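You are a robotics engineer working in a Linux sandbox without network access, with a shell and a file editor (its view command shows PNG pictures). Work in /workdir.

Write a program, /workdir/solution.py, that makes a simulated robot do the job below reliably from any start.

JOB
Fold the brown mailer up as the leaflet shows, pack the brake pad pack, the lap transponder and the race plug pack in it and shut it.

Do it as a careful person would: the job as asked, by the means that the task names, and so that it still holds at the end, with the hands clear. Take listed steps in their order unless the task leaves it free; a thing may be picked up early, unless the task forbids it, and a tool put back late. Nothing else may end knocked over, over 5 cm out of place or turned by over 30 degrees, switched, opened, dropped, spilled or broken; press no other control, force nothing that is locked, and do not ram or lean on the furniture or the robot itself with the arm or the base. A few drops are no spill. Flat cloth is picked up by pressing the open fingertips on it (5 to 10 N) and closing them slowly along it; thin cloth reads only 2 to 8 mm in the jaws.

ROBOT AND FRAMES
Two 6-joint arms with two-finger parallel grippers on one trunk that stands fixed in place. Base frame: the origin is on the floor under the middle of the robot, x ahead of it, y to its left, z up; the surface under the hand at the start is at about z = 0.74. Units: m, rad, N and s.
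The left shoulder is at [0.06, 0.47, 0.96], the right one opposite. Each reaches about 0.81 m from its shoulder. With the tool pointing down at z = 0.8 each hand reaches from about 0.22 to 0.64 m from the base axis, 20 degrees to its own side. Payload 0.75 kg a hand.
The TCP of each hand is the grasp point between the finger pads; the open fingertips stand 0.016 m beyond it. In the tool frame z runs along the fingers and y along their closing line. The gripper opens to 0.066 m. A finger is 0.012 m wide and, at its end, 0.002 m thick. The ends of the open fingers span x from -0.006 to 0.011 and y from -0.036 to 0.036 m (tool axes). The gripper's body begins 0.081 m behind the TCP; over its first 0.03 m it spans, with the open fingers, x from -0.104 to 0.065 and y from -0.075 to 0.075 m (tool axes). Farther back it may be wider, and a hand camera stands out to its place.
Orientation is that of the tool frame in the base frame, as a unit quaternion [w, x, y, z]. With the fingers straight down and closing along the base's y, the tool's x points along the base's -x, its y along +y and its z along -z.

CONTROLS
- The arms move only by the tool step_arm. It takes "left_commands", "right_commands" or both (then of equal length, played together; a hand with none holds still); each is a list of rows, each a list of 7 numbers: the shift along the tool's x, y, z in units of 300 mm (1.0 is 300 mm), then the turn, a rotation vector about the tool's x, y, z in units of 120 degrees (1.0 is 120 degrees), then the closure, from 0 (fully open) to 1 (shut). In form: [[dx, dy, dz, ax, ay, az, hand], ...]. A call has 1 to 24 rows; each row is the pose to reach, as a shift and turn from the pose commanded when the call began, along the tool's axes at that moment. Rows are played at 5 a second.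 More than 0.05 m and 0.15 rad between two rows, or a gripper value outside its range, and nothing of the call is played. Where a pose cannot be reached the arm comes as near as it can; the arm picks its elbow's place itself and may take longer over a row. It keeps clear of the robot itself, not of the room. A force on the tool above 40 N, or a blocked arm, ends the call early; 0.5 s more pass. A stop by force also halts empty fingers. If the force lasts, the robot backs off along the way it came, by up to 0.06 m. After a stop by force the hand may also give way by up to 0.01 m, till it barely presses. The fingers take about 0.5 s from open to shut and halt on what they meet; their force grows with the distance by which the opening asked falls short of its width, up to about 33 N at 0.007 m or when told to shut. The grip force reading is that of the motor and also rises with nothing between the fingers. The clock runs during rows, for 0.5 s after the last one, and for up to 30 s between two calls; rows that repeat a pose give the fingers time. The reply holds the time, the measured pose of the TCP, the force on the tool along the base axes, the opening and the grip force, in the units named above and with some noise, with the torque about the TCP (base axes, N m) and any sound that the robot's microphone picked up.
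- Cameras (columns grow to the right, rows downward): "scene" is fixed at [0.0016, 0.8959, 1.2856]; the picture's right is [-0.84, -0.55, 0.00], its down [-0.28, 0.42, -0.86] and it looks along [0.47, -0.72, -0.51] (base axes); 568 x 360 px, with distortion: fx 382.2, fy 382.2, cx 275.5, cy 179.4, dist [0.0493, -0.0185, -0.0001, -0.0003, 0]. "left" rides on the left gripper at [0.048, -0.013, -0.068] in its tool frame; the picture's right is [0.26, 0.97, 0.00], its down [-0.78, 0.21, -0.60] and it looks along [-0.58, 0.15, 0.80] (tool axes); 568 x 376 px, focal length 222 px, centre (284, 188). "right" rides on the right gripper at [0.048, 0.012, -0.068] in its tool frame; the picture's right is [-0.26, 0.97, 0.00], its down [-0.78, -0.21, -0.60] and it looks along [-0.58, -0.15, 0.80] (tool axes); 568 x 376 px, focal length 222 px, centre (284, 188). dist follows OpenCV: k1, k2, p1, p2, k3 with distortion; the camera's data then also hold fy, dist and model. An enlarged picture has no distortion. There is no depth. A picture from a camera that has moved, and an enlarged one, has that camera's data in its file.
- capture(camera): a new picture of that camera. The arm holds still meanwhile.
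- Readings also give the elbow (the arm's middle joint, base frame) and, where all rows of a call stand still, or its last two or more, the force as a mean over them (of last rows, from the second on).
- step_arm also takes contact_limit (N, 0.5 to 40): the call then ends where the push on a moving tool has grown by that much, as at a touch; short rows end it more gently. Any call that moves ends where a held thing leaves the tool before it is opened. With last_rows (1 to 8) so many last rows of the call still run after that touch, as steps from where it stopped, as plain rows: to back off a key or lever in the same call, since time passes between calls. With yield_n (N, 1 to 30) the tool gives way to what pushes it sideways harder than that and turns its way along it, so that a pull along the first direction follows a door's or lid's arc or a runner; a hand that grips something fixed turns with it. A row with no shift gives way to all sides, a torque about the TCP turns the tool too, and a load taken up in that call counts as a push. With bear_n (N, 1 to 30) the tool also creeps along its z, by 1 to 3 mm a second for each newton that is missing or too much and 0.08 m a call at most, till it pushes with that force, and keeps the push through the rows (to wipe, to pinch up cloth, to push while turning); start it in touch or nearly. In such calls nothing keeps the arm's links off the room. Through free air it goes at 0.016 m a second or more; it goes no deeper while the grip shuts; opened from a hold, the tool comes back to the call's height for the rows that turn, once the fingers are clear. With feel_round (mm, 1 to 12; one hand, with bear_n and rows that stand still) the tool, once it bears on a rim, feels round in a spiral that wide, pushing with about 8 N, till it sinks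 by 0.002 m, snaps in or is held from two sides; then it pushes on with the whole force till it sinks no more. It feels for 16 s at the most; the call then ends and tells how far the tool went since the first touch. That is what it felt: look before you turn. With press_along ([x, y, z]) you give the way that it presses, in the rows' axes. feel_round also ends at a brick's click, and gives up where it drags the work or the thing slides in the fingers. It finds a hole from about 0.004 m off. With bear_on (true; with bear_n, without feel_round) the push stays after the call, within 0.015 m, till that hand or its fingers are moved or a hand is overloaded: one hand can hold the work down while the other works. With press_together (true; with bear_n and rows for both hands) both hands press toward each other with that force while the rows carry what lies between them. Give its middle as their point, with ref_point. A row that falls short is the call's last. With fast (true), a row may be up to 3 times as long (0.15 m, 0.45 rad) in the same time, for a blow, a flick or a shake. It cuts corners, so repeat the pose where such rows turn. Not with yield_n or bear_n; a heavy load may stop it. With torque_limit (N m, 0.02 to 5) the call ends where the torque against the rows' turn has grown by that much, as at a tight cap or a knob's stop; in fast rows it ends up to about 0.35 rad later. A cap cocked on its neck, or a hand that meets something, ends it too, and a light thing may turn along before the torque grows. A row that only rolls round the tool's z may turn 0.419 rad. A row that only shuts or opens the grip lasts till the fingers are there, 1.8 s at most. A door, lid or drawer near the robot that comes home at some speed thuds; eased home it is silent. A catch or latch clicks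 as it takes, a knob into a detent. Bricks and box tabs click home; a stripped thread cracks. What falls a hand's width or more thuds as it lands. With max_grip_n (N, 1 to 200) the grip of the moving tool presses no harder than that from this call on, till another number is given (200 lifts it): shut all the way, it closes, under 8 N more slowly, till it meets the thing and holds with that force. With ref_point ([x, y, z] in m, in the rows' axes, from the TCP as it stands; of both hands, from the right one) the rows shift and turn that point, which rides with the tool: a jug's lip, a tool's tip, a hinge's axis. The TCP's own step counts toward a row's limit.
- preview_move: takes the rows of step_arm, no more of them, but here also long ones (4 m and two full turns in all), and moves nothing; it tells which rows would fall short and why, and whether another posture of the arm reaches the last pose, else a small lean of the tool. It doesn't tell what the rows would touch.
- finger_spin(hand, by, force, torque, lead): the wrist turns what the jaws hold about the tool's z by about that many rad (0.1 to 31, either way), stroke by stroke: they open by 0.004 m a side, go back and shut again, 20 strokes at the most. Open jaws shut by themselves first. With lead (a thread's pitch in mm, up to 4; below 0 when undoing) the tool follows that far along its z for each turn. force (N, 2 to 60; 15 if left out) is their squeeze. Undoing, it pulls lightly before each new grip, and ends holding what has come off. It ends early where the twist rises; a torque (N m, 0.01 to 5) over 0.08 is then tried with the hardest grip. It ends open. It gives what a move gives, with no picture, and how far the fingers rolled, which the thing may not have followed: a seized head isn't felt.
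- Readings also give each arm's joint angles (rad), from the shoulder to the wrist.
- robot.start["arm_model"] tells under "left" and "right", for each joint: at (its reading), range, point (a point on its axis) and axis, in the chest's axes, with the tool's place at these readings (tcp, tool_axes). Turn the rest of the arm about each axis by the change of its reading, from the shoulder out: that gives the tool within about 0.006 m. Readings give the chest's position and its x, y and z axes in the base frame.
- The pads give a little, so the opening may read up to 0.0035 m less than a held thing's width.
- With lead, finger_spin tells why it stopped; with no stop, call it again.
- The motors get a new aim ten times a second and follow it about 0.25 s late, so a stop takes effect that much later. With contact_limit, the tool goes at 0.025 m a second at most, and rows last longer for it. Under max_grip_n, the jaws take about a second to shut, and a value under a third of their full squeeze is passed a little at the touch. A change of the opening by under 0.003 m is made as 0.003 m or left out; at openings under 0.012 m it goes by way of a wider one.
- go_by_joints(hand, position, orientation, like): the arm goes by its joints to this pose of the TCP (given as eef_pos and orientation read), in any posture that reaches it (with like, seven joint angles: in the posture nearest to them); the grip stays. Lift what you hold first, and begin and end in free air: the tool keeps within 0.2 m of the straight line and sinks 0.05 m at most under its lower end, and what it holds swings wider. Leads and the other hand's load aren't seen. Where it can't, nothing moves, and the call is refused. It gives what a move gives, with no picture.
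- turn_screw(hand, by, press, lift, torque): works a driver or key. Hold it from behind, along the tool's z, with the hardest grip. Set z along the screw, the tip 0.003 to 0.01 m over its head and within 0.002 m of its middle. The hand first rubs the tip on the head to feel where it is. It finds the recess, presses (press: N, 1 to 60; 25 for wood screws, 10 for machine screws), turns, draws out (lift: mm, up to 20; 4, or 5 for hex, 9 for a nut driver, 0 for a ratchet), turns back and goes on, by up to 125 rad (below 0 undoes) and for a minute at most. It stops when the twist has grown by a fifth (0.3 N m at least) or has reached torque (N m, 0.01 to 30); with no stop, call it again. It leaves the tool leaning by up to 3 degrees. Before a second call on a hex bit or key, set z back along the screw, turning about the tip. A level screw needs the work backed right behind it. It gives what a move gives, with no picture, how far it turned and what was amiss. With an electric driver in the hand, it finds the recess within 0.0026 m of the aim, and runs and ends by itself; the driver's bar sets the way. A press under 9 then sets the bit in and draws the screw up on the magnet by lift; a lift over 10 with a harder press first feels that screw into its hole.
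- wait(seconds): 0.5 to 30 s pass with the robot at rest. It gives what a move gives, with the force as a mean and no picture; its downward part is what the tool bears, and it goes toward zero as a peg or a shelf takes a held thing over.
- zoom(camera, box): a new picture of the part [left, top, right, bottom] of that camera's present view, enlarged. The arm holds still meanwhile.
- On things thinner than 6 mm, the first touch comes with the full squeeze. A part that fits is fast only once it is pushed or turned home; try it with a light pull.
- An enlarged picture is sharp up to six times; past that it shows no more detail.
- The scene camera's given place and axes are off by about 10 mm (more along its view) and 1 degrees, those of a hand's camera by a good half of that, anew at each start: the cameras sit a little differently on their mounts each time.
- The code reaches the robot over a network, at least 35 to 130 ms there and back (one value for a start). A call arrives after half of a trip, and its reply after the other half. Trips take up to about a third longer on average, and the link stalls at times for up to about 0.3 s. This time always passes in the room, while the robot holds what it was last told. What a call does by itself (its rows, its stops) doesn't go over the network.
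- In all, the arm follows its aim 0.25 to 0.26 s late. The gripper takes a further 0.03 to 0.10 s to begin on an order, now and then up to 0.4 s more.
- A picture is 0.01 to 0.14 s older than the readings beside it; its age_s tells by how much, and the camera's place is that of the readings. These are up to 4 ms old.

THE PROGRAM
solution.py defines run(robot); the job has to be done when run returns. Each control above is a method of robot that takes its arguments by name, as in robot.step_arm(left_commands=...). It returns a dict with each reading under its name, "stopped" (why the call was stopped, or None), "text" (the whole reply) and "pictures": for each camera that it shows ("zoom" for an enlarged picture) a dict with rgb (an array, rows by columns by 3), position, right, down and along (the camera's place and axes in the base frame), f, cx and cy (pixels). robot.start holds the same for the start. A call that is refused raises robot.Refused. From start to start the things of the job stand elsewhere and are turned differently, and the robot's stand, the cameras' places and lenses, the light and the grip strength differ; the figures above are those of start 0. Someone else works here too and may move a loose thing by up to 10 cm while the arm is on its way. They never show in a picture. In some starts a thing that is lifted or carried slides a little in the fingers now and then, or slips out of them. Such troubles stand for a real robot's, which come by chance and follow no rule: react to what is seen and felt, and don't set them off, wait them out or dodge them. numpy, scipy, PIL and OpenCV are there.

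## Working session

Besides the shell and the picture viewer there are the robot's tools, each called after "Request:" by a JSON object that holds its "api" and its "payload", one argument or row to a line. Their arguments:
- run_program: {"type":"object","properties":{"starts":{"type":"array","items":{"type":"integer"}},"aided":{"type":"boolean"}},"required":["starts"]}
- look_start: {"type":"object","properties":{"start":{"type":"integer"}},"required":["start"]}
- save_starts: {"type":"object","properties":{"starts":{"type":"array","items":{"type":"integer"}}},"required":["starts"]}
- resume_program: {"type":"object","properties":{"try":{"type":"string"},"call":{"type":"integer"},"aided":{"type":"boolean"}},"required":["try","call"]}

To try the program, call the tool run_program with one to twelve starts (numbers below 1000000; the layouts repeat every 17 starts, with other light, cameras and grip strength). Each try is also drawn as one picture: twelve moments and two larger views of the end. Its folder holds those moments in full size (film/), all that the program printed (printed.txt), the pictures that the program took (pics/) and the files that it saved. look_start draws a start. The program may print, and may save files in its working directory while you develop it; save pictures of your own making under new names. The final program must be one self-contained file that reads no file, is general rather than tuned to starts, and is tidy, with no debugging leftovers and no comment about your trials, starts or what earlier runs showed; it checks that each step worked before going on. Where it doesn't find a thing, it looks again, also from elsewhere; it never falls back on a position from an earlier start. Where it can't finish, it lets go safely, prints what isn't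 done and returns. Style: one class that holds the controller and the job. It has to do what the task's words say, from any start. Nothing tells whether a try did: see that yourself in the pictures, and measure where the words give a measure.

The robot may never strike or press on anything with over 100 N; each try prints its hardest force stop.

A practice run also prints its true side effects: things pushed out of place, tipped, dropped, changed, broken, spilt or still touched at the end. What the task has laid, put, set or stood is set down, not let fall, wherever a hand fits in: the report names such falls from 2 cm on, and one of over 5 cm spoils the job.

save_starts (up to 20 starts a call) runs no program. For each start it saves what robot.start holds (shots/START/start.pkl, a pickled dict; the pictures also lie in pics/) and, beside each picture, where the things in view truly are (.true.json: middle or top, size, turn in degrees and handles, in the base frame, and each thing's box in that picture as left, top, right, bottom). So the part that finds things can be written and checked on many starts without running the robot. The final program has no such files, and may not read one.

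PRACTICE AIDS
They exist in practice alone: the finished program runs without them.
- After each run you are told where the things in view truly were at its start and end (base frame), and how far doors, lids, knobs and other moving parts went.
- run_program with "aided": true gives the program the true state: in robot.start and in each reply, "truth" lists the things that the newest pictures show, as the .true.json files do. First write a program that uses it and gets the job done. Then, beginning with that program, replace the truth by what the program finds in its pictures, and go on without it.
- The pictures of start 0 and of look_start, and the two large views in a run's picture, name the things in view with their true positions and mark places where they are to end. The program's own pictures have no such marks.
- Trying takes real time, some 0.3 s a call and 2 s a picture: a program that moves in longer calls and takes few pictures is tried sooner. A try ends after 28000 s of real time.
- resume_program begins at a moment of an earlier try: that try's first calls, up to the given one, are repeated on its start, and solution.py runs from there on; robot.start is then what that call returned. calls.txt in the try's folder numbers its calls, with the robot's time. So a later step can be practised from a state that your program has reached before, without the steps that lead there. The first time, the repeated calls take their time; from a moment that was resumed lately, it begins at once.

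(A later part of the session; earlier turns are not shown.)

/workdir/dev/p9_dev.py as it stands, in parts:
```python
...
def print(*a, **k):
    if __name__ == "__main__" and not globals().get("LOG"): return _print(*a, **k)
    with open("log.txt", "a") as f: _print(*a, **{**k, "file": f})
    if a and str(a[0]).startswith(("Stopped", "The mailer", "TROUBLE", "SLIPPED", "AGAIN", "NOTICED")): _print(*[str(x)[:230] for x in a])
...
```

```bash
cd /workdir && cat dev/p4_moves.py dev/p3_a_observe.py
```

```text
    # ---------------------------------------------------------------- moves on the mailer

    @staticmethod
    def until(done, step, *arguments, tries=3):
        """Repeats a step until it has worked."""
        for _ in range(tries):
            if not done():
                if _: print("AGAIN", step.__name__, *[a for a in arguments if isinstance(a, str)])
                step(*arguments)
        if not done():
            raise Stuck("the step '%s' did not work" % step.__name__.replace("_", " "))

    def spot(self, hand, u, v, w):
        """A place on the mailer with u counted towards this hand's side."""
        return self.at(SIDE[hand] * u, v, w)

    def towards(self, hand, u, v, w):
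        return rz(self.place[2]) @ np.array([SIDE[hand] * u, v, w], float)

    def tool(self, hand, inward=0.0, back=0.0, spin=0.0):
        """Tool axes for fingers that slant inwards and towards the lid.

        Without spin the jaws close along v and the camera is on the hand's own side; spin turns the camera
        from there towards the front.
        """
        side = SIDE[hand]
        inward, back, spin = np.radians([inward, back, spin])
        return rz(self.place[2]) @ rx(back) @ ry(side * inward) @ rz(-side * spin) @ np.diag([side, -side, -1.0])

    @staticmethod
    def toe(axes, gap, finger=None):
        """From the middle between the fingertips to the lowest tip: of both, or of the one that lies towards `finger`."""
        side = 0.0 if finger is None else np.sign(axes[:, 1] @ finger)
        across = side * gap / 2 if side else -np.clip(axes[2, 1] / 0.03, -1, 1) * (gap / 2 + 0.002)
        return axes @ [-0.005 * np.clip(axes[2, 0] / 0.1, -1, 1), across, 0]

    def on(self, hand, panel, point):
        """Where a point of the flat blank now is, with u counted towards this hand's side."""
        shift, axes = panel_frames(self.angles, self.base)[panel]
        return self.at(*(shift + axes @ (np.array(point, float) * [SIDE[hand], 1, 1])))

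    def facing(self, hand, panel, vector):
        """A direction on the flat blank as it now lies on a panel."""
        return rz(self.place[2]) @ panel_frames(self.angles, self.base)[panel][1] @ (np.array(vector, float) * [SIDE[hand], 1, 1])

    def swing(self, hand, panel, point, angles, axes, gap, finger, push, step):
        """Rows that keep a fingertip on a point of a panel while its creases fold to these angles."""
        before, rows = dict(self.angles), []
        count = int(np.ceil(max(abs(angles[name] - before[name]) for name in angles) / step))
        for s in np.arange(1, count + 1) / count:
            self.angles.update({name: before[name] + s * (angle - before[name]) for name, angle in angles.items()})
            rows.append((self.on(hand, panel, point) - self.toe(axes, gap, finger), axes, 1 - gap / FULL_OPEN,
                         self.facing(hand, panel, push)))
        return rows

    def against(self, hand, panel, point, axes, gap=0.0, finger=None):
        """The fingertips' place when a finger, or the shut pair, lies against a panel's outer face with its tip at `point`."""
        side = 0.0 if finger is None else np.sign(axes[:, 1] @ finger)
        s = np.linspace(0, 1, 80)[:, None]
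        flanks = np.vstack([(1 - s) * [x0, sign * y0, 0] + s * [x1, sign * y1, -51] for x0, x1 in ((-5.5, -22), (4.5, 19))
                            for y0, y1 in ((0, 5), (2, 26)) for sign in ((side,) if side else (-1, 1))])
        panel_axes = rz(self.place[2]) @ panel_frames(self.angles, self.base)[panel][1]
        flat = np.array([SIDE[hand] * point[0], point[1], 0]) + flanks @ axes.T @ panel_axes
        outline = cv2.convexHull(np.array(PANELS[panel][3], np.float32))
        over = [cv2.pointPolygonTest(outline, (p[0], p[1]), False) >= 0 for p in flat]
        return self.on(hand, panel, (*point, -flat[over, 2].max())) - axes[:, 1] * side * gap / 2

    def sweep(self, hand, panel, creases, stops, finger=None, step=5.0):
        """Rows that push a panel round creases. A stop is their angles, the tip's point, the tool's slants, gap and force."""
        creases = [creases] if isinstance(creases, str) else creases
        rows, stops = [], [np.hstack(stop).astype(float) for stop in stops]
        for first, last in zip(stops[:1] + stops, stops):
            change = np.split(last - first, [-7, -5, -2])
            count = int(np.ceil(max(abs(change[0]).sum() / step, np.linalg.norm(change[1]) / 10, np.linalg.norm(change[2]) / 6,
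                                    abs(change[3][0]) / 0.008, 1)))
            for *angles, u, v, inward, back, spin, gap, force in np.linspace(first, last, count + 1)[1:]:
                self.angles.update(zip(creases, angles))
                axes = self.tool(hand, inward, back, spin)
                rows.append((self.against(hand, panel, (u, v), axes, gap, finger), axes, 1 - gap / FULL_OPEN,
                             self.facing(hand, panel, (0, 0, force))))
                self.trace(rows[-1])
        return rows

    def hold(self, hand, place, axes, gap, *creases, force=HOLD, height=25):
        """Pins the card to the table with the fingertips, and looks whether they have come down at that place on it."""
        for _ in range(3):
            tip = self.spot(hand, *place) - self.toe(axes, gap)
            self.follow(hand, dict(tip=tip + UP * height / 1000, axes=axes, gap=gap), dict(tip=tip + UP * 0.006, speed=0.08),
                        dict(tip=tip, speed=0.03), *(dict(push=-UP * force * s) for s in (0.3, 0.6, 1, 1)))
            self.observe(*creases)
            if np.linalg.norm(self.spot(hand, *place) - self.toe(axes, gap) - self.tip(hand)[0]) < ASTRAY:
                return
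            print("AGAIN hold")
            self.lift_off(hand, height)
        raise Stuck("the %s hand did not get hold of the mailer" % hand)

    def pins(self, hand):
        return self.push[hand] is not None and np.linalg.norm(self.tip(hand)[0] - self.goal[hand][0]) < ASTRAY

    def lift_off(self, hand, height=25):
        self.follow(hand, dict(), dict(), dict(tip=self.goal[hand][0] + UP * height / 1000, speed=0.08))

    def braced(self, hand, rows, force=HOLD):
        """Runs the rows of one hand while the other pins the card and takes up their push."""
        other = OTHER[hand]
        pushes = [-UP * force - (0 if row[3] is None else row[3] * [0.9, 0.9, 0]) for row in rows]
        self.play(**{hand: rows, other: [(*self.goal[other], self.closure[other], push) for push in pushes]})

    def come(self, hand, row, *offsets, speed=0.06):
        """Approaches the pose of a row by way of these offsets from it."""
        tip, axes, closure, _ = row
        gap = FULL_OPEN * (1 - closure)
        stops = [dict(tip=tip + self.towards(hand, *offset) / 1000, axes=axes, gap=gap) for offset in offsets]
        self.follow(hand, *stops, dict(tip=tip, speed=speed))

    def raise_edge(self, hand, panel, edge, way, axes, crease, angle, rest, force):
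        """Leans a fingertip against the cut edge of a flat panel and carries that edge up by friction."""
        along, now = self.towards(hand, *way, 0), self.angles[crease]
        point = (*edge, -np.clip(self.local(self.on(hand, panel, (*edge, 0)))[2], 0, 4))
        touch = self.on(hand, panel, point) - self.toe(axes, FULL_OPEN, -along)
        clear, down = touch - along * 0.008, -6 * UP * (point[2] > -4)
        self.follow(hand, dict(tip=clear + UP * 0.025, axes=axes, gap=FULL_OPEN), dict(tip=clear + UP * 0.005, speed=0.07))
        self.settle(hand)
        self.follow(hand, dict(tip=clear, speed=0.025), dict(push=down), dict(tip=touch, speed=0.015, push=down))
        self.braced(hand, self.route(hand, [dict(push=along * force * s + down) for s in (0.25, 0.5, 0.75, 1, 1)]))
        shift, rows, push = (self.tip(hand)[0] - touch) * [1, 1, 0], [], np.r_[way, 0] * force
        for to, step in ((now + 0.6, 0.3), (now + 2, 0.7), (now + 5, 1.5), (angle, 2.5)):
            rows += self.swing(hand, panel, point, {crease: to}, axes, FULL_OPEN, -along, push, step)
        self.braced(hand, [(row[0] + shift, *row[1:]) for row in rows])
        self.wait(3)
        self.say("raised", cams=(hand,))
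        rows = self.swing(hand, panel, point, {crease: rest}, axes, FULL_OPEN, -along, push, 4)
        self.braced(hand, [(row[0] + shift, *row[1:3], row[3] * s) for row, s in zip(rows, np.linspace(0.8, 0, len(rows)))])
        self.move(hand, self.goal[hand][0] - self.facing(hand, panel, (*way, 0)) * 0.012, speed=0.04)

    def pinched(self, hand, panel, point, slant):
        """The row in which the fingers pinch a panel at a point, slanting in from its far outer side."""
        along = self.facing(hand, panel, (-np.sin(np.radians(slant)), -np.cos(np.radians(slant)), 0))
        across = self.facing(hand, panel, (0, 0, SIDE[hand]))
        return self.on(hand, panel, (*point, CARD / 2)), np.c_[np.cross(across, along), across, along], 1.0, None

    def take(self, grips):
        """Pinches panels; a grip is the arguments of `pinched`."""
        rows = {}
        for hand, grip in grips.items():
            tip, axes = self.pinched(hand, *grip)[:2]
            rows[hand] = self.route(hand, [dict(tip=tip - 0.052 * axes[:, 2], axes=axes, gap=0.04), dict(tip=tip, speed=0.08)]
                                    + [dict(gap=0)] * 4)
        self.play(squeeze=200, **rows)

    def bend(self, grips, angles):
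        """Turns pinched panels until the creases have these angles."""
        before, rows = dict(self.angles), {hand: [] for hand in grips}
        count = int(np.ceil(max(abs(angle - before[name]) for name, angle in angles.items()) / 5 + 0.01))
        for s in np.arange(1, count + 1) / count:
            self.angles.update({name: before[name] + s * (angle - before[name]) for name, angle in angles.items()})
            for hand, grip in grips.items():
                rows[hand].append(self.pinched(hand, *grip))
                self.trace(rows[hand][-1])
        self.play(**rows)

    def leave(self, *hands):
        """Opens pinching fingers and draws them back."""
        self.play(**{h: self.route(h, [dict(gap=0.04)] * 3 + [dict(tip=self.goal[h][0] - 0.055 * self.goal[h][1][:, 2])])
                     for h in hands})

    def hop(self, hand, place, slants):
        """Goes by the joints to a place beside the mailer; the spin may be more than half a turn away."""
        tip = self.spot(hand, *place)
        near = solve_joints(hand, tip, self.tool(hand, *slants[:2]), ELBOW_UP)
        if near[4] < 0:
            near = wrap(near + [0, 0, 0, np.pi, -2 * near[4], np.pi])
        near[5] += SIDE[hand] * np.radians(slants[2])
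        self.jump(hand, tip, self.tool(hand, *slants), near)

    def park(self, *hands):
        """Takes hands to their places beside the mailer, from where their cameras overlook it."""
        self.play(free=True, **{h: self.line(h, self.spot(h, *PARK[0]), self.tool(h, *PARK[1]), FULL_OPEN) for h in hands})
        for hand in self.adrift.intersection(hands):
            self.jump(hand, *self.goal[hand])
    # ---------------------------------------------------------------- seeing how far the mailer is folded

    def evidence(self, view, views):
        """Adds maps to a view: where the robot hides the mailer, where card and background are, and edges by direction."""
        hands = [other for other in views if other["camera"] in HANDS]
        hidden = np.uint8(self.finger_mask(view, 0.002, hands))
        for hand in hands:
            if hand["camera"] != view["camera"]:
                tcp, tool = hand["tool"]
                for part in np.split(BODY + TIP, [8, 12, 16]):
                    paint(hidden, view, tcp + np.vstack([part, part * [0.2, 0.5, 0] - 0.11 * UP]) @ tool.T)
                joints = [*chain(hand["camera"], hand["q"])[2][1:4], tcp - 0.13 * tool[:, 2]]
                for a, b in zip(joints, joints[1:]):
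                    paint(hidden, view, np.vstack([p + 0.055 * s * np.eye(3) for p in np.linspace(a, b, 9) for s in (-1, 1)]))
        image, free = view["image"], hidden == 0
        card, table = self.colours(image)
        bright = ~card & (image.min(-1) > 110)
        tone = np.log(image + 20) @ np.float32([[1, 1.5], [0, 0], [0, -1.5]])
        dy, dx = np.gradient(cv2.GaussianBlur(tone, (0, 0), 0.8), axis=(0, 1))
        near = cv2.dilate(np.uint8(card), np.ones((7, 7), np.uint8)) * free
        ways = np.float32(np.arange(8) * np.pi / 8)
        slopes = np.array([np.linalg.norm(dx * np.cos(a) + dy * np.sin(a), axis=-1) for a in ways])
        edges = np.clip(slopes / 0.03 - 0.4, 0, 1) * (slopes > 0.88 * slopes.max(0)) * near
        region = np.float32(card * 1.0 - (table | bright)) * free
        view.update(hidden=~free, tone=tone, card=np.float32(card),
                    region=cv2.resize(region, None, fx=0.5, fy=0.5, interpolation=cv2.INTER_AREA),
                    edges=np.array([cv2.GaussianBlur(cv2.dilate(e, np.ones((4, 4), np.uint8)), (0, 0), 1.5) for e in edges]))

    def state(self):
        return np.r_[self.place, list(self.angles.values())]

    def folded(self, state):
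        """Each panel's origin and axes, and the points and directions of all edges, for a place and crease angles."""
        origin, axes = self.frame(state[:3])
        shifts, turns = map(np.array, zip(*panel_frames(dict(zip(PANELS, state[3:])), self.base).values()))
        shifts, turns = origin + shifts @ axes.T / 1000, axes @ turns
        points, out, owner, _ = card_edges()
        points, along = np.einsum("nij,knj->kni", turns[owner], [points, out[:, [1, 0, 2]] * [-1, 1, 0]])
        return shifts, turns, shifts[owner] + points, along

    def in_sight(self, view, state, model):
        """The edge points that a camera sees: their numbers, their pixels and the pixel steps of a millimetre along them."""
        shifts, turns, points, along = model
        flat, out, owner, crease = card_edges()
        eyes = np.einsum("kji,kj->ki", turns, view["at"] - shifts)
        ray = eyes[owner] - flat
        face = ray[:, 2] * (flat[:, 2] - CARD / 2000) > 0
        pixels, depth = project(view, points)
        seen = np.flatnonzero(np.where(crease > 0, face & (np.abs(state[3 + crease]) > 30), face | ((ray * out).sum(1) > 0))
                              & (depth > 0.03) & np.all((pixels > 3) & (pixels < np.array(view["card"].shape[::-1]) - 3), 1))
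        seen = seen[~view["hidden"][tuple(pixels[seen, ::-1].astype(int).T)]]
        rays = (points[seen] - view["at"]) @ turns
        share = (CARD / 2000 - eyes[:, 2:]) / (rays[..., 2] + 1e-12)
        panel = np.arange(len(PANELS))[:, None]
        behind = (share > 0) & (share < 1) & (panel != owner[seen]) & (panel_at(eyes[:, None] + share[..., None] * rays) == panel)
        seen = seen[~behind.any(0)]
        return seen, pixels[seen], project(view, points[seen] + 0.001 * along[seen])[0] - pixels[seen]

    def outline(self, view, model):
        """The mailer's silhouette at half the picture's size."""
        owner = card_edges()[2]
        pixels, depth = project(view, model[2])
        mask, pixels = np.zeros(view["region"].shape, np.uint8), np.int32(np.clip(pixels, -4000, 4000) * 2 - 2)
        for panel in np.unique(owner[depth > 0.012]):
            cv2.fillConvexPoly(mask, cv2.convexHull(pixels[(owner == panel) & (depth > 0.012)]), 1, shift=2)
        return mask

    def agreement(self, views, state):
        """How well the mailer in this state explains the card colour and the edges in the pictures."""
        model, total = self.folded(state), 0.0
        for view in views:
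            _, pixels, steps = self.in_sight(view, state, model)
            way = np.round(np.arctan2(-steps[:, 0], steps[:, 1]) * 8 / np.pi).astype(int) % 8
            support = view["edges"][(way, *pixels[:, ::-1].astype(int).T)]
            total += 12 * (support - 0.35) @ np.minimum(np.hypot(*steps.T), 2)
            total += (view["region"] * self.outline(view, model)).sum()
        return total

    def refine(self, views, state, expected, spread):
        """Fits the state to the nearest edges; returns it and the share of the edges that were found."""
        size = len(state)
        prior = np.diag(np.r_[spread, [0.0007] * 3 * len(views)] ** -2.0)
        x, mean = (np.r_[s, np.zeros(3 * len(views))] for s in (state, expected))
        for reach in (0.005, 0.004, 0.003, 0.002, 0.002):
            model = self.folded(x[:size])
            moved = [self.folded(x[:size] + step)[2] for step in 1e-3 * np.diag(spread)]
            normal, gradient, found = prior.copy(), prior @ (x - mean), []
            for k, view in enumerate(views):
                free = np.r_[:size, size + 3 * k:size + 3 * k + 3]
                view = dict(view, at=view["at"] + x[free[-3:]])
                seen, pixels, steps = self.in_sight(view, x, model)
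                across, scale = unit(steps[:, ::-1] * [1, -1] + 1e-12), view["f"] / project(view, model[2][seen])[1]
                offsets = np.arange(-24, 24.1, 0.5)
                line = pixels[:, None] + offsets[:, None] * across[:, None]
                tone = np.mean([sample(view["tone"], line + s * steps[:, None]) for s in (-2, 0, 2)], 0)
                card = sample(view["card"], line)
                strength = np.linalg.norm(tone[:, 8:-4] - tone[:, 4:-8], axis=-1) * (card[:, :-12] + card[:, 12:] > 0.5)
                width = np.clip(reach * scale, 2, 20)
                nearness = np.exp(-0.3 * (offsets[6:-6] / width[:, None]) ** 2)
                shift, strength = self.peaks(np.sqrt(strength) * nearness, offsets[6:-6], width)
                points = np.array([m[seen] for m in moved] + [model[2][seen] - 1e-5 * e for e in np.eye(3)])
                slope = ((project(view, points)[0] - pixels) * across).sum(-1).T / np.r_[1e-3 * spread, [1e-5] * 3]
                noise = 0.5 + 0.0005 * scale
                weight = np.clip(strength / 0.2 - 1, 0, 1) / (1 + (2.5 * shift / width) ** 2) / (5 * noise ** 2)
                normal[np.ix_(free, free)] += slope.T @ (slope * weight[:, None])
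                gradient[free] -= slope.T @ (shift * weight)
                found += list(strength > 0.22)
            x = x - np.linalg.solve(normal, gradient)
        return x[:size], np.sum(found) / max(len(found), 60)

    def fit_mailer(self, views, creases, far=False):
        """Searches round the expected state, widely in these creases, for the state that the pictures show."""
        expected = self.state()
        wide = [3 + list(PANELS).index(name) for name in creases]
        spread = np.r_[0.02, 0.02, 0.15, [0.2 if name in self.locked else 5 for name in PANELS]]
        spread[wide] = 25
        searches = [(k, step * spread[k], 5) for step in ((1.2, 0.6, 0.3, 0.15) if far else (0.15,)) for k in range(3)]
        searches += [(k, 4, 20) for k in wide] + [(k, 0.08 * spread[k], 3) for k in range(3)] + [(k, 1.5, 3) for k in wide]
        state = expected.copy()
        for k, step, count in searches:
            trials = state + np.outer(np.arange(-count, count + 1) * step, np.eye(len(state))[k])
            state = max((t for t in trials if k < 3 or -40 < t[k] < 170),
                        key=lambda t: self.agreement(views, t) - 40 * abs(t[k] - expected[k]) / spread[k])
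        return self.refine(views, state, expected, spread)

    def observe(self, *creases):
        """Finds where the mailer lies and how its creases stand; the named ones may be far from what is expected."""
        for half in (0.17, 0.3, 0.22):
            pixel, depth = project(self.posed(self.overview), self.at(0, 20, 70))
            size = np.array([1.58, 1]) * half * self.overview["f"] / depth
            box = np.clip([pixel - size, pixel + size], 0, self.overview["image"].shape[1::-1])
            views = [self.look(hand) for hand in HANDS] + [self.look("scene", box.ravel())]
            for view in views:
                self.evidence(view, views)
            state, found = max((self.fit_mailer(views, creases, far) for far in (False, True)),
                               key=lambda fit: self.agreement(views, fit[0]))
            self.report(creases, views, state, found)
            if found > 0.6:
                self.place, self.angles = state[:3], dict(zip(PANELS, state[3:]))
                return views
            creases = [name for name in list(PANELS)[1:] if name not in self.locked]
        raise Stuck("the mailer does not look as it should")
```

```bash
cd /workdir && cat dev/pics.py; ls runs/072_start2043/pics/*.png | awk -F/ '{print $NF}' | tr '\n' ' ' | tail -c 1200; cat dev/p9_dev.py
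```

```text
"""pics.py run[_startN] first count cols [scale] [filter]: montage of the run's pictures (negative first counts from the end)"""
import sys,glob,cv2,numpy as np
r=sys.argv[1].split('_'); run=glob.glob('/workdir/runs/%03d_start%s'%(int(r[0]),r[1] if len(r)>1 else '*'))[0]; fs=sorted(glob.glob(run+'/pics/*.png'),key=lambda f:int(f.split('/')[-1].split('_')[0]))
if len(sys.argv)>6: fs=[f for f in fs if any(k in f.split('/')[-1] for k in sys.argv[6].split(','))]
a=int(sys.argv[2]); n=int(sys.argv[3]); c=int(sys.argv[4]); sc=float(sys.argv[5]) if len(sys.argv)>5 else 1
fs=fs[a:][:n]; ims=[cv2.resize(cv2.imread(f),None,fx=sc,fy=sc,interpolation=cv2.INTER_AREA) for f in fs]
h=max(i.shape[0] for i in ims);w=max(i.shape[1] for i in ims); W=np.zeros((h*((len(ims)+c-1)//c),w*c,3),'u1')
for k,(i,f) in enumerate(zip(ims,fs)):
    i=(255*(i/255.)**.8).astype('u1'); cv2.putText(i,f.split('/')[-1][:-4],(3,14),0,.45,(0,255,255),1); W[k//c*h:k//c*h+i.shape[0],k%c*w:k%c*w+i.shape[1]]=i
cv2.imwrite('/tmp/a.png',W)
oom.png 272_left.png 273_right.png 274_zoom.png 284_left.png 285_right.png 286_zoom.png 292_left.png 293_right.png 294_zoom.png 302_left.png 303_right.png 304_zoom.png 318_left.png 319_right.png 320_zoom.png 324_left.png 325_right.png 326_zoom.png 339_left.png 340_right.png 341_zoom.png 347_left.png 348_right.png 349_zoom.png 357_left.png 358_right.png 359_zoom.png 370_left.png 371_right.png 372_zoom.png 379_left.png 387_left.png 391_left.png 392_left.png 398_left.png 399_right.png 400_zoom.png 406_right.png 415_right.png 422_right.png 433_right.png 437_right.png 438_right.png 443_left.png 444_right.png 445_zoom.png 451_right.png 461_right.png 465_right.png 466_right.png 471_left.png 472_right.png 473_zoom.png 484_left.png 485_right.png 486_zoom.png 495_left.png 496_right.png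 497_zoom.png 505_left.png 506_right.png 507_zoom.png 508_left.png 509_right.png 510_zoom.png 511_left.png 513_right.png 514_zoom.png 517_left.png 518_right.png 519_zoom.png 527_left.png 528_right.png 529_zoom.png 537_left.png 538_right.png 539_zoom.png 544_left.png 545_right.png 546_zoom.png 554_left.png 555_right.png 556_zoom.png 561_left.png 562_right.png 563_zoom.png 571_left.png 572_right.png 573_zoom.png     # dev helpers
    def trouble(self, text):
        print("TROUBLE #%d" % self.robot.n, " | ".join(l for l in text.split("\n") if not l.startswith(("left_", "right_", "chest", "left joints", "right joints"))))
    def truth(self, reply=None):
        reply = self.seen if reply is None else reply
        return {t["name"].replace("brown mailer ", ""): t for t in reply.get("truth") or []}
    @staticmethod
    def ab(n):
        n = n.replace(" wall", "").replace("lid wing", "wing").replace(" flap", "")
        return "".join(w[0] for w in n.split()).upper() if " " in n else n
    def hands_text(self):
        return " ".join("%s %s/%s" % (h[0], self.local(self.tip(h)[0]).round(0), (self.local(self.tip(h)[0]) - self.local(self.goal[h][0])).round(1)) for h in HANDS if self.tip(h)[0][2] < .9 or np.linalg.norm(self.tip(h)[0] - self.goal[h][0]) > .005)
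    def say(self, label="", cams=("left",)):
        if not VERBOSE:
            self.dump(); print("[%s t=%.0f #%d]" % (label, self.reading["time"], self.robot.n), self.hands_text()); return {}
        d = {}; V = []
        for c in cams:
            V.append(self.look(c)); d.update(self.truth())
        s = " ".join("%s=%.1f" % (self.ab(n), t["now"]) for n, t in sorted(d.items()) if "now" in t and abs(t["now"] - self.__dict__.setdefault("told", {}).get(n, 0)) > .6 and not self.told.update({n: t["now"]}))
        m = d.get("brown mailer")
        if m: s += " | M %s %s t%s" % (self.local(np.array(m["centre"])).round(0), round(m["yaw"] - np.degrees(self.place[2]), 1), m["tilt"])
        self.dump()
        print("[%s t=%.0f #%d]" % (label, self.reading["time"], self.robot.n), s, "|", self.hands_text())
        return d
    def report(self, creases, views, x, q):
        d = {}
        for r in self.replies: d.update(self.truth(r))
        T = {self.ab(n): t["now"] for n, t in d.items() if "now" in t}; self.__dict__.setdefault("told", {}).update({n: t["now"] for n, t in d.items() if "now" in t})
        self.keep("obs:" + ",".join(creases), views, d)
        s = " ".join("%s=%.0f%s" % (self.ab(n), a, "(%.0f)" % T[self.ab(n)] if abs(T.get(self.ab(n), a) - a) > 2 else "") for n, a in zip(PANELS, x[3:])
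                     if n in creases or abs(a - self.angles[n]) > 3 or (abs(T.get(self.ab(n), a) - a) > 5 and n not in self.locked))
        m, c = d.get("brown mailer"), self.folded(x)
        e = np.r_[((c[0][0] + c[1][0] @ [0, 0, .0014])[:2] - m["centre"][:2] - self.gauge[:2]) * 1000, np.degrees(wrap(x[2] - self.gauge[2] - np.radians(m["yaw"])))] if m else np.zeros(3)
        print("[obs t=%.0f #%d] q%.2f moved %s%s" % (self.reading["time"], self.robot.n, q, ((x[:3] - self.place) * [1000, 1000, 57.3]).round(0), " ERR%s" % e.round(1) if abs(e).max() > 1.8 else ""), s, "|", self.hands_text())
        before = self.place, self.angles; self.place, self.angles = x[:3], dict(zip(PANELS, x[3:])); self.dump(); self.place, self.angles = before
    def packed(self, name, hand):
        self.keep("packed " + name, [self.look(hand)]); d = self.truth()
        print("    packed", *["%s %s %.0f t%s;" % (n[:5], self.local(np.array(d[n]["centre"]) + [*self.gauge[:2], 0]).round(0), d[n]["yaw"] - np.degrees(self.place[2]), d[n]["tilt"]) for n in THINGS if n in d and abs(d[n]["centre"][1]) < .15])
    def trace(self, row): pass
    def set_gauge(self):
        m = self.truth().get("brown mailer"); self.gauge = self.place - np.r_[m["centre"][:2], np.radians(m["yaw"])] if m else np.zeros(3)
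    def keep(self, label, views, truth=None):
        import pickle
        V = [{k: cv2.imencode(".jpg", np.clip(x, 0, 255).round().astype("u1"), [1, 97, cv2.IMWRITE_JPEG_SAMPLING_FACTOR, cv2.IMWRITE_JPEG_SAMPLING_FACTOR_444])[1] if k == "image" else x for k, x in v.items() if k not in ("hidden", "tone", "card", "region", "edges")} for v in views]
        pickle.dump(dict(label=label, views=V, truth=truth or self.truth(), place=self.place, angles=dict(self.angles), base=self.base, gauge=self.__dict__.get("gauge"), locked=set(self.locked),
                         hands={h: (*self.tip(h), self.reading[h + "_gripper_width"]) for h in HANDS}), open("o%03d.pkl" % (self.robot.n - (label == "survey")), "wb"))
    def where(self, label, *hands):
        print("  ", label, "#%d" % self.robot.n, " ".join("%s %s/%s g%.1f F%s" % (h[0], self.local(self.tip(h)[0]).round(1), (self.local(self.tip(h)[0]) - self.local(self.goal[h][0])).round(1), self.reading[h + "_gripper_width"] * 1000, (np.array(self.reading[h + "_force"]) @ rz(self.place[2])).round(0)) for h in hands), *[k for k in self.reading if not k.startswith(("left", "right", "chest", "time", "stopped", "text", "pictures", "truth"))])
    def dump(self, name=None):
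        import pickle, zlib
        d = {k: v for k, v in self.__dict__.items() if k not in ("robot", "seen", "views", "replies", "send")}
        d["calls"] = self.robot.n; d["reading"] = {k: v for k, v in self.reading.items() if k != "pictures"}
        d["overview"] = dict(self.overview, image=np.zeros(self.overview["image"].shape, "u1"))
        open("s%d.pkl" % self.robot.n, "wb").write(zlib.compress(pickle.dumps(d)))

VERBOSE = False
_print = print
def print(*a, **k):
    if __name__ == "__main__" and not globals().get("LOG"): return _print(*a, **k)
    with open("log.txt", "a") as f: _print(*a, **{**k, "file": f})
    if a and str(a[0]).startswith(("Stopped", "The mailer", "TROUBLE", "SLIPPED", "AGAIN", "NOTICED")): _print(*[str(x)[:230] for x in a])
class Counting:
    def __init__(self, robot, n=0):
        self.r, self.n, self.start, self.Refused = robot, n, robot.start, robot.Refused
    def __getattr__(self, name):
        def call(**kw):
            self.n += 1
            return getattr(self.r, name)(**kw)
        return call
np.set_printoptions(precision=4, suppress=True, linewidth=200)
```

```bash
cd /workdir && cat dev/p1_arm.py
```

```text
    # ---------------------------------------------------------------- the arms

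    def joints(self, hand):
        """The joint angles as read, sharpened with the finer reading of the TCP."""
        q = np.array(self.reading[hand + "_joint angles"])[[0, 1, 3, 4, 5, 6]] * JOINT_SIGN[hand]
        tcp, _, points, hinges = chain(hand, q)
        jacobian = np.cross(hinges, tcp - points).T
        miss = np.array(self.reading[hand + "_eef_pos"]) - tcp
        return q + jacobian.T @ np.linalg.solve(jacobian @ jacobian.T + 0.02 * np.eye(3), miss)

    def true_tool(self, hand, q, error=None, torque=None):
        """Where the TCP and the tool axes really are when the joints read q."""
        e = self.error[hand] if error is None else error
        bent = q + e[:6]
        bent[[1, 2, 4]] += e[15:18] * (weight_torque(hand, q) if torque is None else torque)[[1, 2, 4]]
        tcp, axes = chain(hand, bent)[:2]
        return tcp + e[6:9], axes

    def tip(self, hand):
        """The place between the fingertips and the tool axes, as they really are."""
        tcp, axes = self.true_tool(hand, self.joints(hand))
        return tcp + axes @ TIP, axes

    def likely_aim(self, hand):
        """The pose that must be commanded for the sagging arm to stand where it does."""
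        q = self.joints(hand)
        return chain(hand, q - self.servo[hand][6:] * weight_torque(hand, q))[:2]

    def joints_for(self, hand, tip, axes, near):
        """The joint readings that put the fingertips at this pose, or None where they cannot."""
        e = self.error[hand]
        q = solve_joints(hand, tip - axes @ TIP - e[6:9], axes, near + e[:6])
        if q is None:
            return None
        q = q - e[:6]
        q[[1, 2, 4]] -= e[15:18] * weight_torque(hand, q)[[1, 2, 4]]
        if np.any((q < JOINT_LOW) | (q > JOINT_HIGH)):
            return None
        return np.r_[q[:5], np.clip(q[5], -ROLL_STOP, ROLL_STOP)]

    def line(self, hand, tip=None, axes=None, gap=None, speed=0.14, push=None, start=None):
        """Rows (tip, axes, closure, push) along a straight line from the last goal or from `start`."""
        p0, r0, c0 = start[:3] if start else (*self.goal[hand], self.closure[hand])
        tip, axes = p0 if tip is None else np.asarray(tip, float), r0 if axes is None else axes
        closure = c0 if gap is None else float(np.clip(1 - gap / FULL_OPEN, 0, 1))
        swing = turn_vector(r0.T @ axes)
        count = int(np.ceil(max(np.linalg.norm(tip - p0) / (speed * 0.2), np.linalg.norm(swing) / 0.11, 1)))
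        return [(p0 + (tip - p0) * s, r0 @ turn(swing * s), closure, push) for s in np.arange(1, count + 1) / count]

    def route(self, hand, stops):
        """Rows through several stops, each a dict of the arguments of `line`."""
        rows = []
        for stop in stops:
            rows += self.line(hand, start=rows[-1] if rows else None, **stop)
        return rows

    def commands(self, hand, rows):
        """The poses to command so that the soft joints follow these rows in spite of friction and sag."""
        band, sag = self.servo[hand][:6], self.servo[hand][6:]
        q, out = self.joints(hand), []
        rest, lead = self.bearing[hand] or (q, np.zeros(6))
        for tip, axes, closure, push in rows:
            q = self.joints_for(hand, tip, axes, q)
            if q is None:
                raise Stuck("the %s arm cannot reach %s" % (hand, np.round(tip, 3)))
            moving = np.abs(q - rest) > 0.0006
            lead = np.where(moving, np.sign(q - rest), lead)
            rest = np.where(moving, q, rest)
            torque = weight_torque(hand, q)
            aim = q + lead * band - sag * torque
            if push is not None:
                tcp, _, points, hinges = chain(hand, q)
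                aim += np.cross(hinges, tcp + axes @ TIP - points) @ push / STIFFNESS
            out.append((*off_platform(*chain(hand, aim)[:2]), closure, q, lead, torque))
        self.bearing[hand] = None if rows[-1][3] is None else (rest, lead)
        return out

    def play(self, free=False, squeeze=None, **paths):
        """Runs the rows of one hand or both. With `free` nothing is touched, and the servo model learns."""
        count = max(len(rows) for rows in paths.values())
        paths = {h: rows + rows[-1:] * (count - len(rows)) for h, rows in paths.items()}
        for _ in range(4):
            plans = {h: self.commands(h, rows) for h, rows in paths.items()}
            steps, origins = self.steps(plans)
            for h, rows in paths.items():
                self.goal[h], self.closure[h], self.push[h] = rows[-1][:2], *rows[-1][2:]
            size = int(np.ceil(len(steps) / np.ceil(len(steps) / 24)))
            for first in range(0, len(steps), size):
                halt = self.send(steps[first:first + size], squeeze)
                if halt:
                    break
            else:
                for h in plans:
                    if free and h not in self.adrift:
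                        self.learn_servo(h, plans[h])
                self.mind_load()
                return
            paths = self.after_halt({h: rows[origins[max(first + halt - 3, 0)]:] for h, rows in paths.items()})
        raise Stuck("a move was stopped again and again")

    def steps(self, plans):
        """Planned poses cut into steps that are short enough for the robot, and the row that each step belongs to."""
        steps, origins, before = [], [], {h: self.aim[h] for h in plans}
        for k, poses in enumerate(zip(*plans.values())):
            now = dict(zip(plans, poses))
            swings = {h: turn_vector(before[h][1].T @ now[h][1]) for h in plans}
            parts = int(np.ceil(max(max(np.linalg.norm(now[h][0] - before[h][0]) / 0.046,
                                        np.linalg.norm(swings[h]) / 0.14, 1) for h in plans)))
            steps += [{h: (before[h][0] + (now[h][0] - before[h][0]) * s, before[h][1] @ turn(swings[h] * s), now[h][2])
                       for h in plans} for s in np.arange(1, parts + 1) / parts]
            origins += [k] * parts
            before = now
        return steps, origins

    def send(self, steps, squeeze=None):
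        """Plays steps in one call; returns the number of the step at which it was stopped, or 0."""
        calls = {} if squeeze is None else {"max_grip_n": float(squeeze)}
        for h in steps[0]:
            tcp, axes = self.aim[h]
            calls[h + "_commands"] = [
                [*map(float, axes.T @ (s[h][0] - tcp) / 0.3), *map(float, turn_vector(axes.T @ s[h][1]) / np.radians(120)),
                 float(s[h][2])] for s in steps]
            self.aim[h] = steps[-1][h][:2]
        self.note(self.robot.step_arm(**calls))
        stopped, short = self.reading["stopped"], "out of reach" in self.reading["text"]
        if not (stopped or short):
            return 0
        self.trouble(self.reading["text"])
        for h in HANDS:
            if h in steps[0] or h + " hand" in (stopped or ""):
                self.aim[h] = self.likely_aim(h)
                self.adrift.add(h)
        if short:
            raise Stuck("an arm fell short of its pose")
        row = re.search(r"row (\d+)", stopped + self.reading["text"])
        return min(int(row[1]), len(steps)) if row else len(steps)

    def after_halt(self, paths):
        """The rows with which to go on after a stop. A hand that pressed too hard starts again with less force."""
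        stopped = self.reading["stopped"] + self.reading["text"]
        lost = "left the tool" in stopped
        self.mind_load()
        count = len(next(iter(paths.values())))
        paths = {h: paths.get(h) or [(*self.goal[h], self.closure[h], self.push[h])] * count for h in HANDS}
        for h in HANDS:
            tip, axes, closure, push = paths[h][0]
            if "(%s hand)" % h in stopped and not lost:
                if push is None or np.linalg.norm(push) < 10:
                    raise Stuck("the %s hand ran into something" % h)
                paths[h] = [(*row[:3], None if row[3] is None else 0.85 * row[3]) for row in paths[h]]
            if h in self.adrift:
                self.jump(h, *self.tip(h))
            paths[h] = [(tip, axes, closure, None if push is None else s * push) for s in (0, 0.25, 0.5, 0.75)] + paths[h]
        return paths

    def note(self, reply):
        self.reading = reply
        self.sounds += str(reply.get("heard", "")).replace(",", " ").split()

    def wait(self, seconds):
        self.note(self.robot.wait(seconds=seconds))

    def learn_servo(self, hand, plan):
        """Fits each joint's dead band and sag to where free moves have come to rest."""
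        q, lead, torque = plan[-1][3:]
        aim = solve_joints(hand, *self.aim[hand], q)
        if aim is None or len(plan) < 3:
            return
        steady = (lead * (q - plan[max(len(plan) - 5, 0)][3]) > 0.012) & (abs(q[4]) > 0.25)
        self.servo_log[hand].append((self.joints(hand) - aim, lead, torque, steady))
        miss, lead, torque, steady = (np.array(column) for column in zip(*self.servo_log[hand]))
        for j, noise in ((0, 0.002), (1, 0.0015), (2, 0.002), (4, 0.0035)):
            rows = np.c_[-lead[:, j], torque[:, j]][steady[:, j]] / noise
            prior = np.diag([1 / (0.25 * DEAD_BAND[j]), 1 / (0.3 * SAG[j] + 1e-9)])
            wanted = np.r_[miss[steady[:, j], j] / noise, prior @ [DEAD_BAND[j], SAG[j]]]
            self.servo[hand][[j, 6 + j]] = np.linalg.lstsq(np.vstack([rows, prior]), wanted, rcond=None)[0]

    def move(self, hand, tip=None, axes=None, gap=None, speed=0.14, push=None, free=False):
        self.play(free=free, **{hand: self.line(hand, tip, axes, gap, speed, push)})

    def follow(self, hand, *stops, **options):
        self.play(**options, **{hand: self.route(hand, stops)})

    def settle(self, hand, within=0.0008, tries=3):
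        """Works the fingertips onto their goal in free air."""
        tip, axes = self.goal[hand]
        for _ in range(tries):
            if np.linalg.norm(self.tip(hand)[0] - tip) < within:
                break
            self.play(**{hand: [(tip, axes, self.closure[hand], None)] * 2})

    def grip(self, hand, gap, squeeze=None, rows=3):
        closure = float(np.clip(1 - gap / FULL_OPEN, 0, 1))
        self.closure[hand] = closure
        self.send([{hand: (*self.aim[hand], closure)}] * rows, squeeze)

    def jump(self, hand, tip, axes, near=None):
        """Goes to a pose by the joints, after which the commanded pose is known exactly."""
        q = self.joints_for(hand, np.asarray(tip, float), axes, self.joints(hand) if near is None else near)
        if q is None:
            raise Stuck("the %s arm cannot reach %s" % (hand, np.round(tip, 3)))
        tcp, aimed = chain(hand, q - self.servo[hand][6:] * weight_torque(hand, q))[:2]
        x, y, z, w = map(float, Rotation.from_matrix(aimed).as_quat())
        self.note(self.robot.go_by_joints(hand=hand, position=list(map(float, tcp)), orientation=[w, x, y, z],
                                          like=list(map(float, np.insert(q * JOINT_SIGN[hand], 2, 0)))))
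        self.aim[hand], self.goal[hand], self.bearing[hand] = (tcp, aimed), (np.asarray(tip, float), axes), None
        self.push[hand] = None
        self.adrift.discard(hand)
        if self.reading["stopped"]:
            self.trouble(self.reading["text"])
            self.aim[hand], self.goal[hand] = self.likely_aim(hand), self.tip(hand)
            self.adrift.add(hand)
        self.mind_load()
        if self.reading["stopped"] and "left the tool" not in self.reading["text"]:
            raise Stuck("the %s hand ran into something" % hand)

    def mind_load(self):
        if self.carried and ("left the tool" in self.reading["text"] or not self.holds(*self.carried)):
            raise Slipped()
```

```bash
cd /workdir && python3 - <<'E'
import cv2,numpy as np
d='runs/072_start2043/pics/'
n=['495_left','496_right','497_zoom','505_left','506_right','507_zoom']
ims=[cv2.resize(cv2.imread(d+k+'.png'),(568,376)) for k in n]
ims=[(255*(i/255.)**.8).astype('u1') for i in ims]
cv2.imwrite('/tmp/a.png',np.vstack([np.hstack(ims[:3]),np.hstack(ims[3:])]))
E
grep -H -A3 "AGAIN squeeze" data/*/log.txt | cut -c1-200 | tail -70
```

```text
data/072_2043/log.txt:AGAIN squeeze_wings
data/072_2043/log.txt-[wings over t=801 #451] l [-52.  50. 121.]/[-7.4  7.4 -1.2] r [ 49.  48. 124.]/[3.4 6.1 1.5]
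data/072_2043/log.txt-[obs t=809 #457] q0.44 moved [ -14. -146.  -25.] ERR[ 15.    8.4 -14. ] back=86(91) lid=14(10) LW=79(84) RW=83(98) | 
data/072_2043/log.txt-[obs t=809 #460] q0.20 moved [111.  17.  31.] ERR[140.2 171.4  42.4] front=117(90) back=95(91) lid=15(10) tuck=10(-0) LW=128(84) RW=117(98) | 
```

View /tmp/a.png

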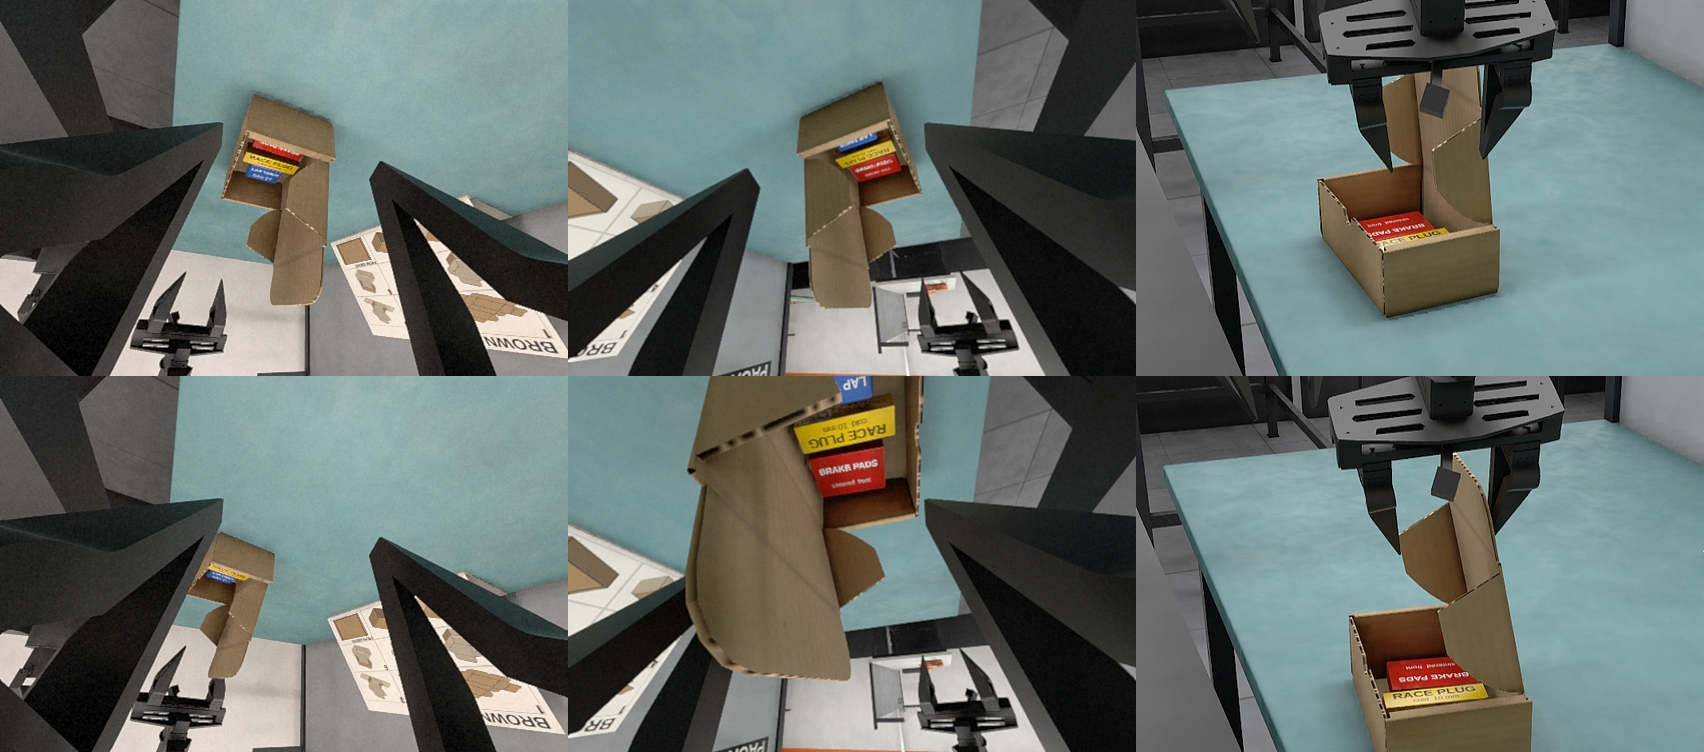

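```bash
cd /workdir && cat dev/build.py dev/h1.py dev/f3.py; cat > solution.py <<'E'
def run(robot):
    print({k: v for k, v in robot.start.items() if k not in ("pictures", "text", "truth", "arm_model")})
    for c in ("left", "right", "scene"):
        r = robot.capture(camera=c)
    for t in r["truth"]:
        if "wing" in t["name"] or t["name"] in ("brown mailer", "brown mailer lid"):
            print(t["name"], t.get("now"), t.get("centre"), t.get("yaw"), t.get("tilt"))
    raise SystemError("probe")
E
```

```text
"""build.py exp.py [state.pkl ...] -> solution.py (dev build)"""
import sys,glob,base64
src=''.join(open(f).read() for f in sorted(glob.glob('/workdir/dev/p[0-9]_*.py')))
if len(sys.argv)>2:
    src+='\nSTATES=%r\n'%[base64.b64encode(open(f,'rb').read()) for f in sys.argv[2:]]
    src+='''
def resumed(robot):
    import pickle,base64,zlib
    S=[pickle.loads(zlib.decompress(base64.b64decode(x))) for x in STATES]
    st=min(S,key=lambda d:sum(np.abs(np.subtract(d['reading'][k],robot.start[k])).sum() for k in ('left_joint angles','right_joint angles'))+abs(d['reading']['time']-robot.start.get('time',0))/100) if len(S)>1 else S[0]
    s=Packer.__new__(Packer); s.__dict__.update(dict(sizes=dict(THINGS),fallen=set()),**st); s.robot=Counting(robot,s.calls)
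    return s
'''
if len(sys.argv)>1: src+='\n'+open(sys.argv[1]).read()
open('/workdir/solution.py','w').write(src)
def run(robot):
    s = resumed(robot); s.first = 7; s.work()
def run(robot):
    Packer(Counting(robot)).work()
```

Request:
{"api": "resume_program", "payload": {
  "try": "072_start2043",
  "call": 452,
  "aided": true
}}

```text
start 2043: the program crashed; ended at 806 s after 3 calls; force stops 0; side effects: post box right dust is still touched; picture: runs/073_start2043/film.png
truly, at the start (base frame, m): brown mailer middle [0.341, -0.123, 0.741], turned -81.0 degrees; brake pad pack middle [0.424, 0.207, 0.748], turned -102.0 degrees; brown mailer inside top [0.345, -0.122, 0.743], turned -81.0 degrees; lap transponder middle [0.396, -0.424, 0.749], turned -158.0 degrees; race plug pack middle [0.521, -0.366, 0.751], turned 149.0 degrees; brown mailer left outer wall middle [0.323, -0.006, 0.741], turned to -0.0 degrees (shut 90.0, open 0.0); brown mailer left wall top middle [0.318, 0.026, 0.741], turned to 0.0 degrees (shut 90.0, open 0.0); brown mailer left back ear middle [0.405, -0.003, 0.741], turned to 0.0 degrees (shut 90.0, open 0.0); brown mailer left inner wall middle [0.313, 0.058, 0.741], turned to 0.0 degrees (shut 90.0, open 0.0); brown mailer left front ear middle [0.243, -0.028, 0.741], turned to -0.0 degrees (shut 90.0, open 0.0); brown mailer back wall middle [0.423, -0.11, 0.741], turned to -0.0 degrees (shut 90.0, open 0.0); brown mailer left lid wing middle [0.49, 0.0, 0.741], turned to 0.0 degrees (shut 90.0, open 0.0); brown mailer front wall middle [0.259, -0.135, 0.741], turned to 0.0 degrees (shut 90.0, open 0.0); brown mailer lid middle [0.504, -0.098, 0.741], turned to -0.0 degrees (shut 90.0, open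 0.0); brown mailer right inner wall middle [0.368, -0.304, 0.741], turned to 0.0 degrees (shut 90.0, open 0.0); brown mailer right back ear middle [0.438, -0.218, 0.741], turned to 0.0 degrees (shut 90.0, open 0.0)
truly, at the end (base frame, m): brake pad pack middle [0.385, -0.037, 0.751], turned -175.0 degrees; lap transponder middle [0.388, -0.125, 0.752], turned 5.0 degrees; race plug pack middle [0.385, -0.085, 0.754], turned 7.0 degrees; brown mailer right lid wing middle [0.429, -0.14, 0.853], turned to 138.3 degrees (shut 90.0, open 0.0); brown mailer lid middle [0.433, -0.077, 0.853], turned to 3.4 degrees (shut 90.0, open 0.0); brown mailer tuck flap middle [0.429, -0.078, 0.931], turned to -0.0 degrees (shut 90.0, open 0.0); brown mailer right wall top middle [0.397, -0.17, 0.801], turned to 80.8 degrees (shut 90.0, open 0.0); brown mailer back wall middle [0.436, -0.077, 0.771], turned to 90.1 degrees (shut 90.0, open 0.0); brown mailer left lid wing middle [0.399, -0.003, 0.852], turned to 83.8 degrees (shut 90.0, open 0.0); brown mailer right inner wall middle [0.396, -0.166, 0.773], turned to 98.4 degrees (shut 90.0, open 0.0); brown mailer right outer wall middle [0.397, -0.173, 0.771], turned to 89.6 degrees (shut 90.0, open 0.0); brown mailer right front ear middle [0.367, -0.175, 0.77], turned to 89.5 degrees (shut 90.0, open 0.0); brown mailer left wall top middle [0.369, -0.002, 0.801], turned to 80.5 degrees (shut 90.0, open 0.0); brown mailer front wall middle [0.33, -0.094, 0.771], turned to 89.5 degrees (shut 90.0, open 0.0); brown mailer left outer wall middle [0.369, 0.002, 0.771], turned to 89.6 degrees (shut 90.0, open 0.0); brown mailer left inner wall middle [0.37, -0.005, 0.773], turned to 98.7 degrees (shut 90.0, open 0.0)
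truly, parts that move: brown mailer left outer wall turns from 90 (shut) to 0 (open) degrees: -0 at the start, -0 to 90.4 on the way, 89.6 at the end; brown mailer left wall top turns from 90 (shut) to 0 (open) degrees: 0 at the start, -0.4 to 98 on the way, 80.5 at the end; brown mailer left back ear turns from 90 (shut) to 0 (open) degrees: 0 at the start, -29.3 to 163.2 on the way, 89.5 at the end; brown mailer left inner wall turns from 90 (shut) to 0 (open) degrees: 0 at the start, 0 to 100.7 on the way, 98.7 at the end; brown mailer left front ear turns from 90 (shut) to 0 (open) degrees: -0 at the start, -40 to 158.8 on the way, 89.5 at the end; brown mailer back wall turns from 90 (shut) to 0 (open) degrees: -0 at the start, -0 to 148.7 on the way, 90.1 at the end; brown mailer left lid wing turns from 90 (shut) to 0 (open) degrees: 0 at the start, -0.6 to 151.1 on the way, 83.8 at the end; brown mailer front wall turns from 90 (shut) to 0 (open) degrees: 0 at the start, 0 to 149.8 on the way, 89.5 at the end
{'stopped': None, 'time': 805.5, 'left_eef_pos': [0.4151, 0.107, 0.8673], 'left_orientation': [0.373, 0.641, 0.596, -0.307], 'left_force': [7.9, -5.8, -6.6], 'left_ft_torque': [0.12, -0.06, 0.3], 'left_gripper_width': 0.0367, 'left_finger_force': 0.1, 'left_joint angles': [0.513, 0.492, 0.0, 1.913, 1.545, 0.789, -2.358], 'left_elbow': [0.229, 0.3751, 1.1962], 'right_eef_pos': [0.413, -0.1122, 0.8629], 'right_orientation': [-0.341, 0.662, -0.589, -0.315], 'right_force': [8.5, 5.5, -6.5], 'right_ft_torque': [0.07, 0.09, 0.01], 'right_gripper_width': 0.0371, 'right_finger_force': 0.3, 'right_joint angles': [0.497, 0.506, 0.0, 1.871, 1.408, 0.831, -2.262], 'right_elbow': [0.234, -0.3761, 1.193], "left joints allow a turn about the tool's z of": [0.698, -5.411],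 "right joints allow a turn about the tool's z of": [5.236, -0.698], 'chest position': [-0.0001, 0.0, 0.96], 'chest axes': [[1.0, 0.0, 0.0], [0.0, 1.0, 0.0], [0.0, 0.0, 1.0]]}
brown mailer right lid wing 138.4 [0.429, -0.14, 0.853] None None
brown mailer lid 3.4 [0.433, -0.077, 0.853] None None
brown mailer left lid wing 83.8 [0.399, -0.003, 0.852] None None
Traceback (most recent call last):
  File "solution.py", line 8, in run
    raise SystemError("probe")
SystemError: probe
```

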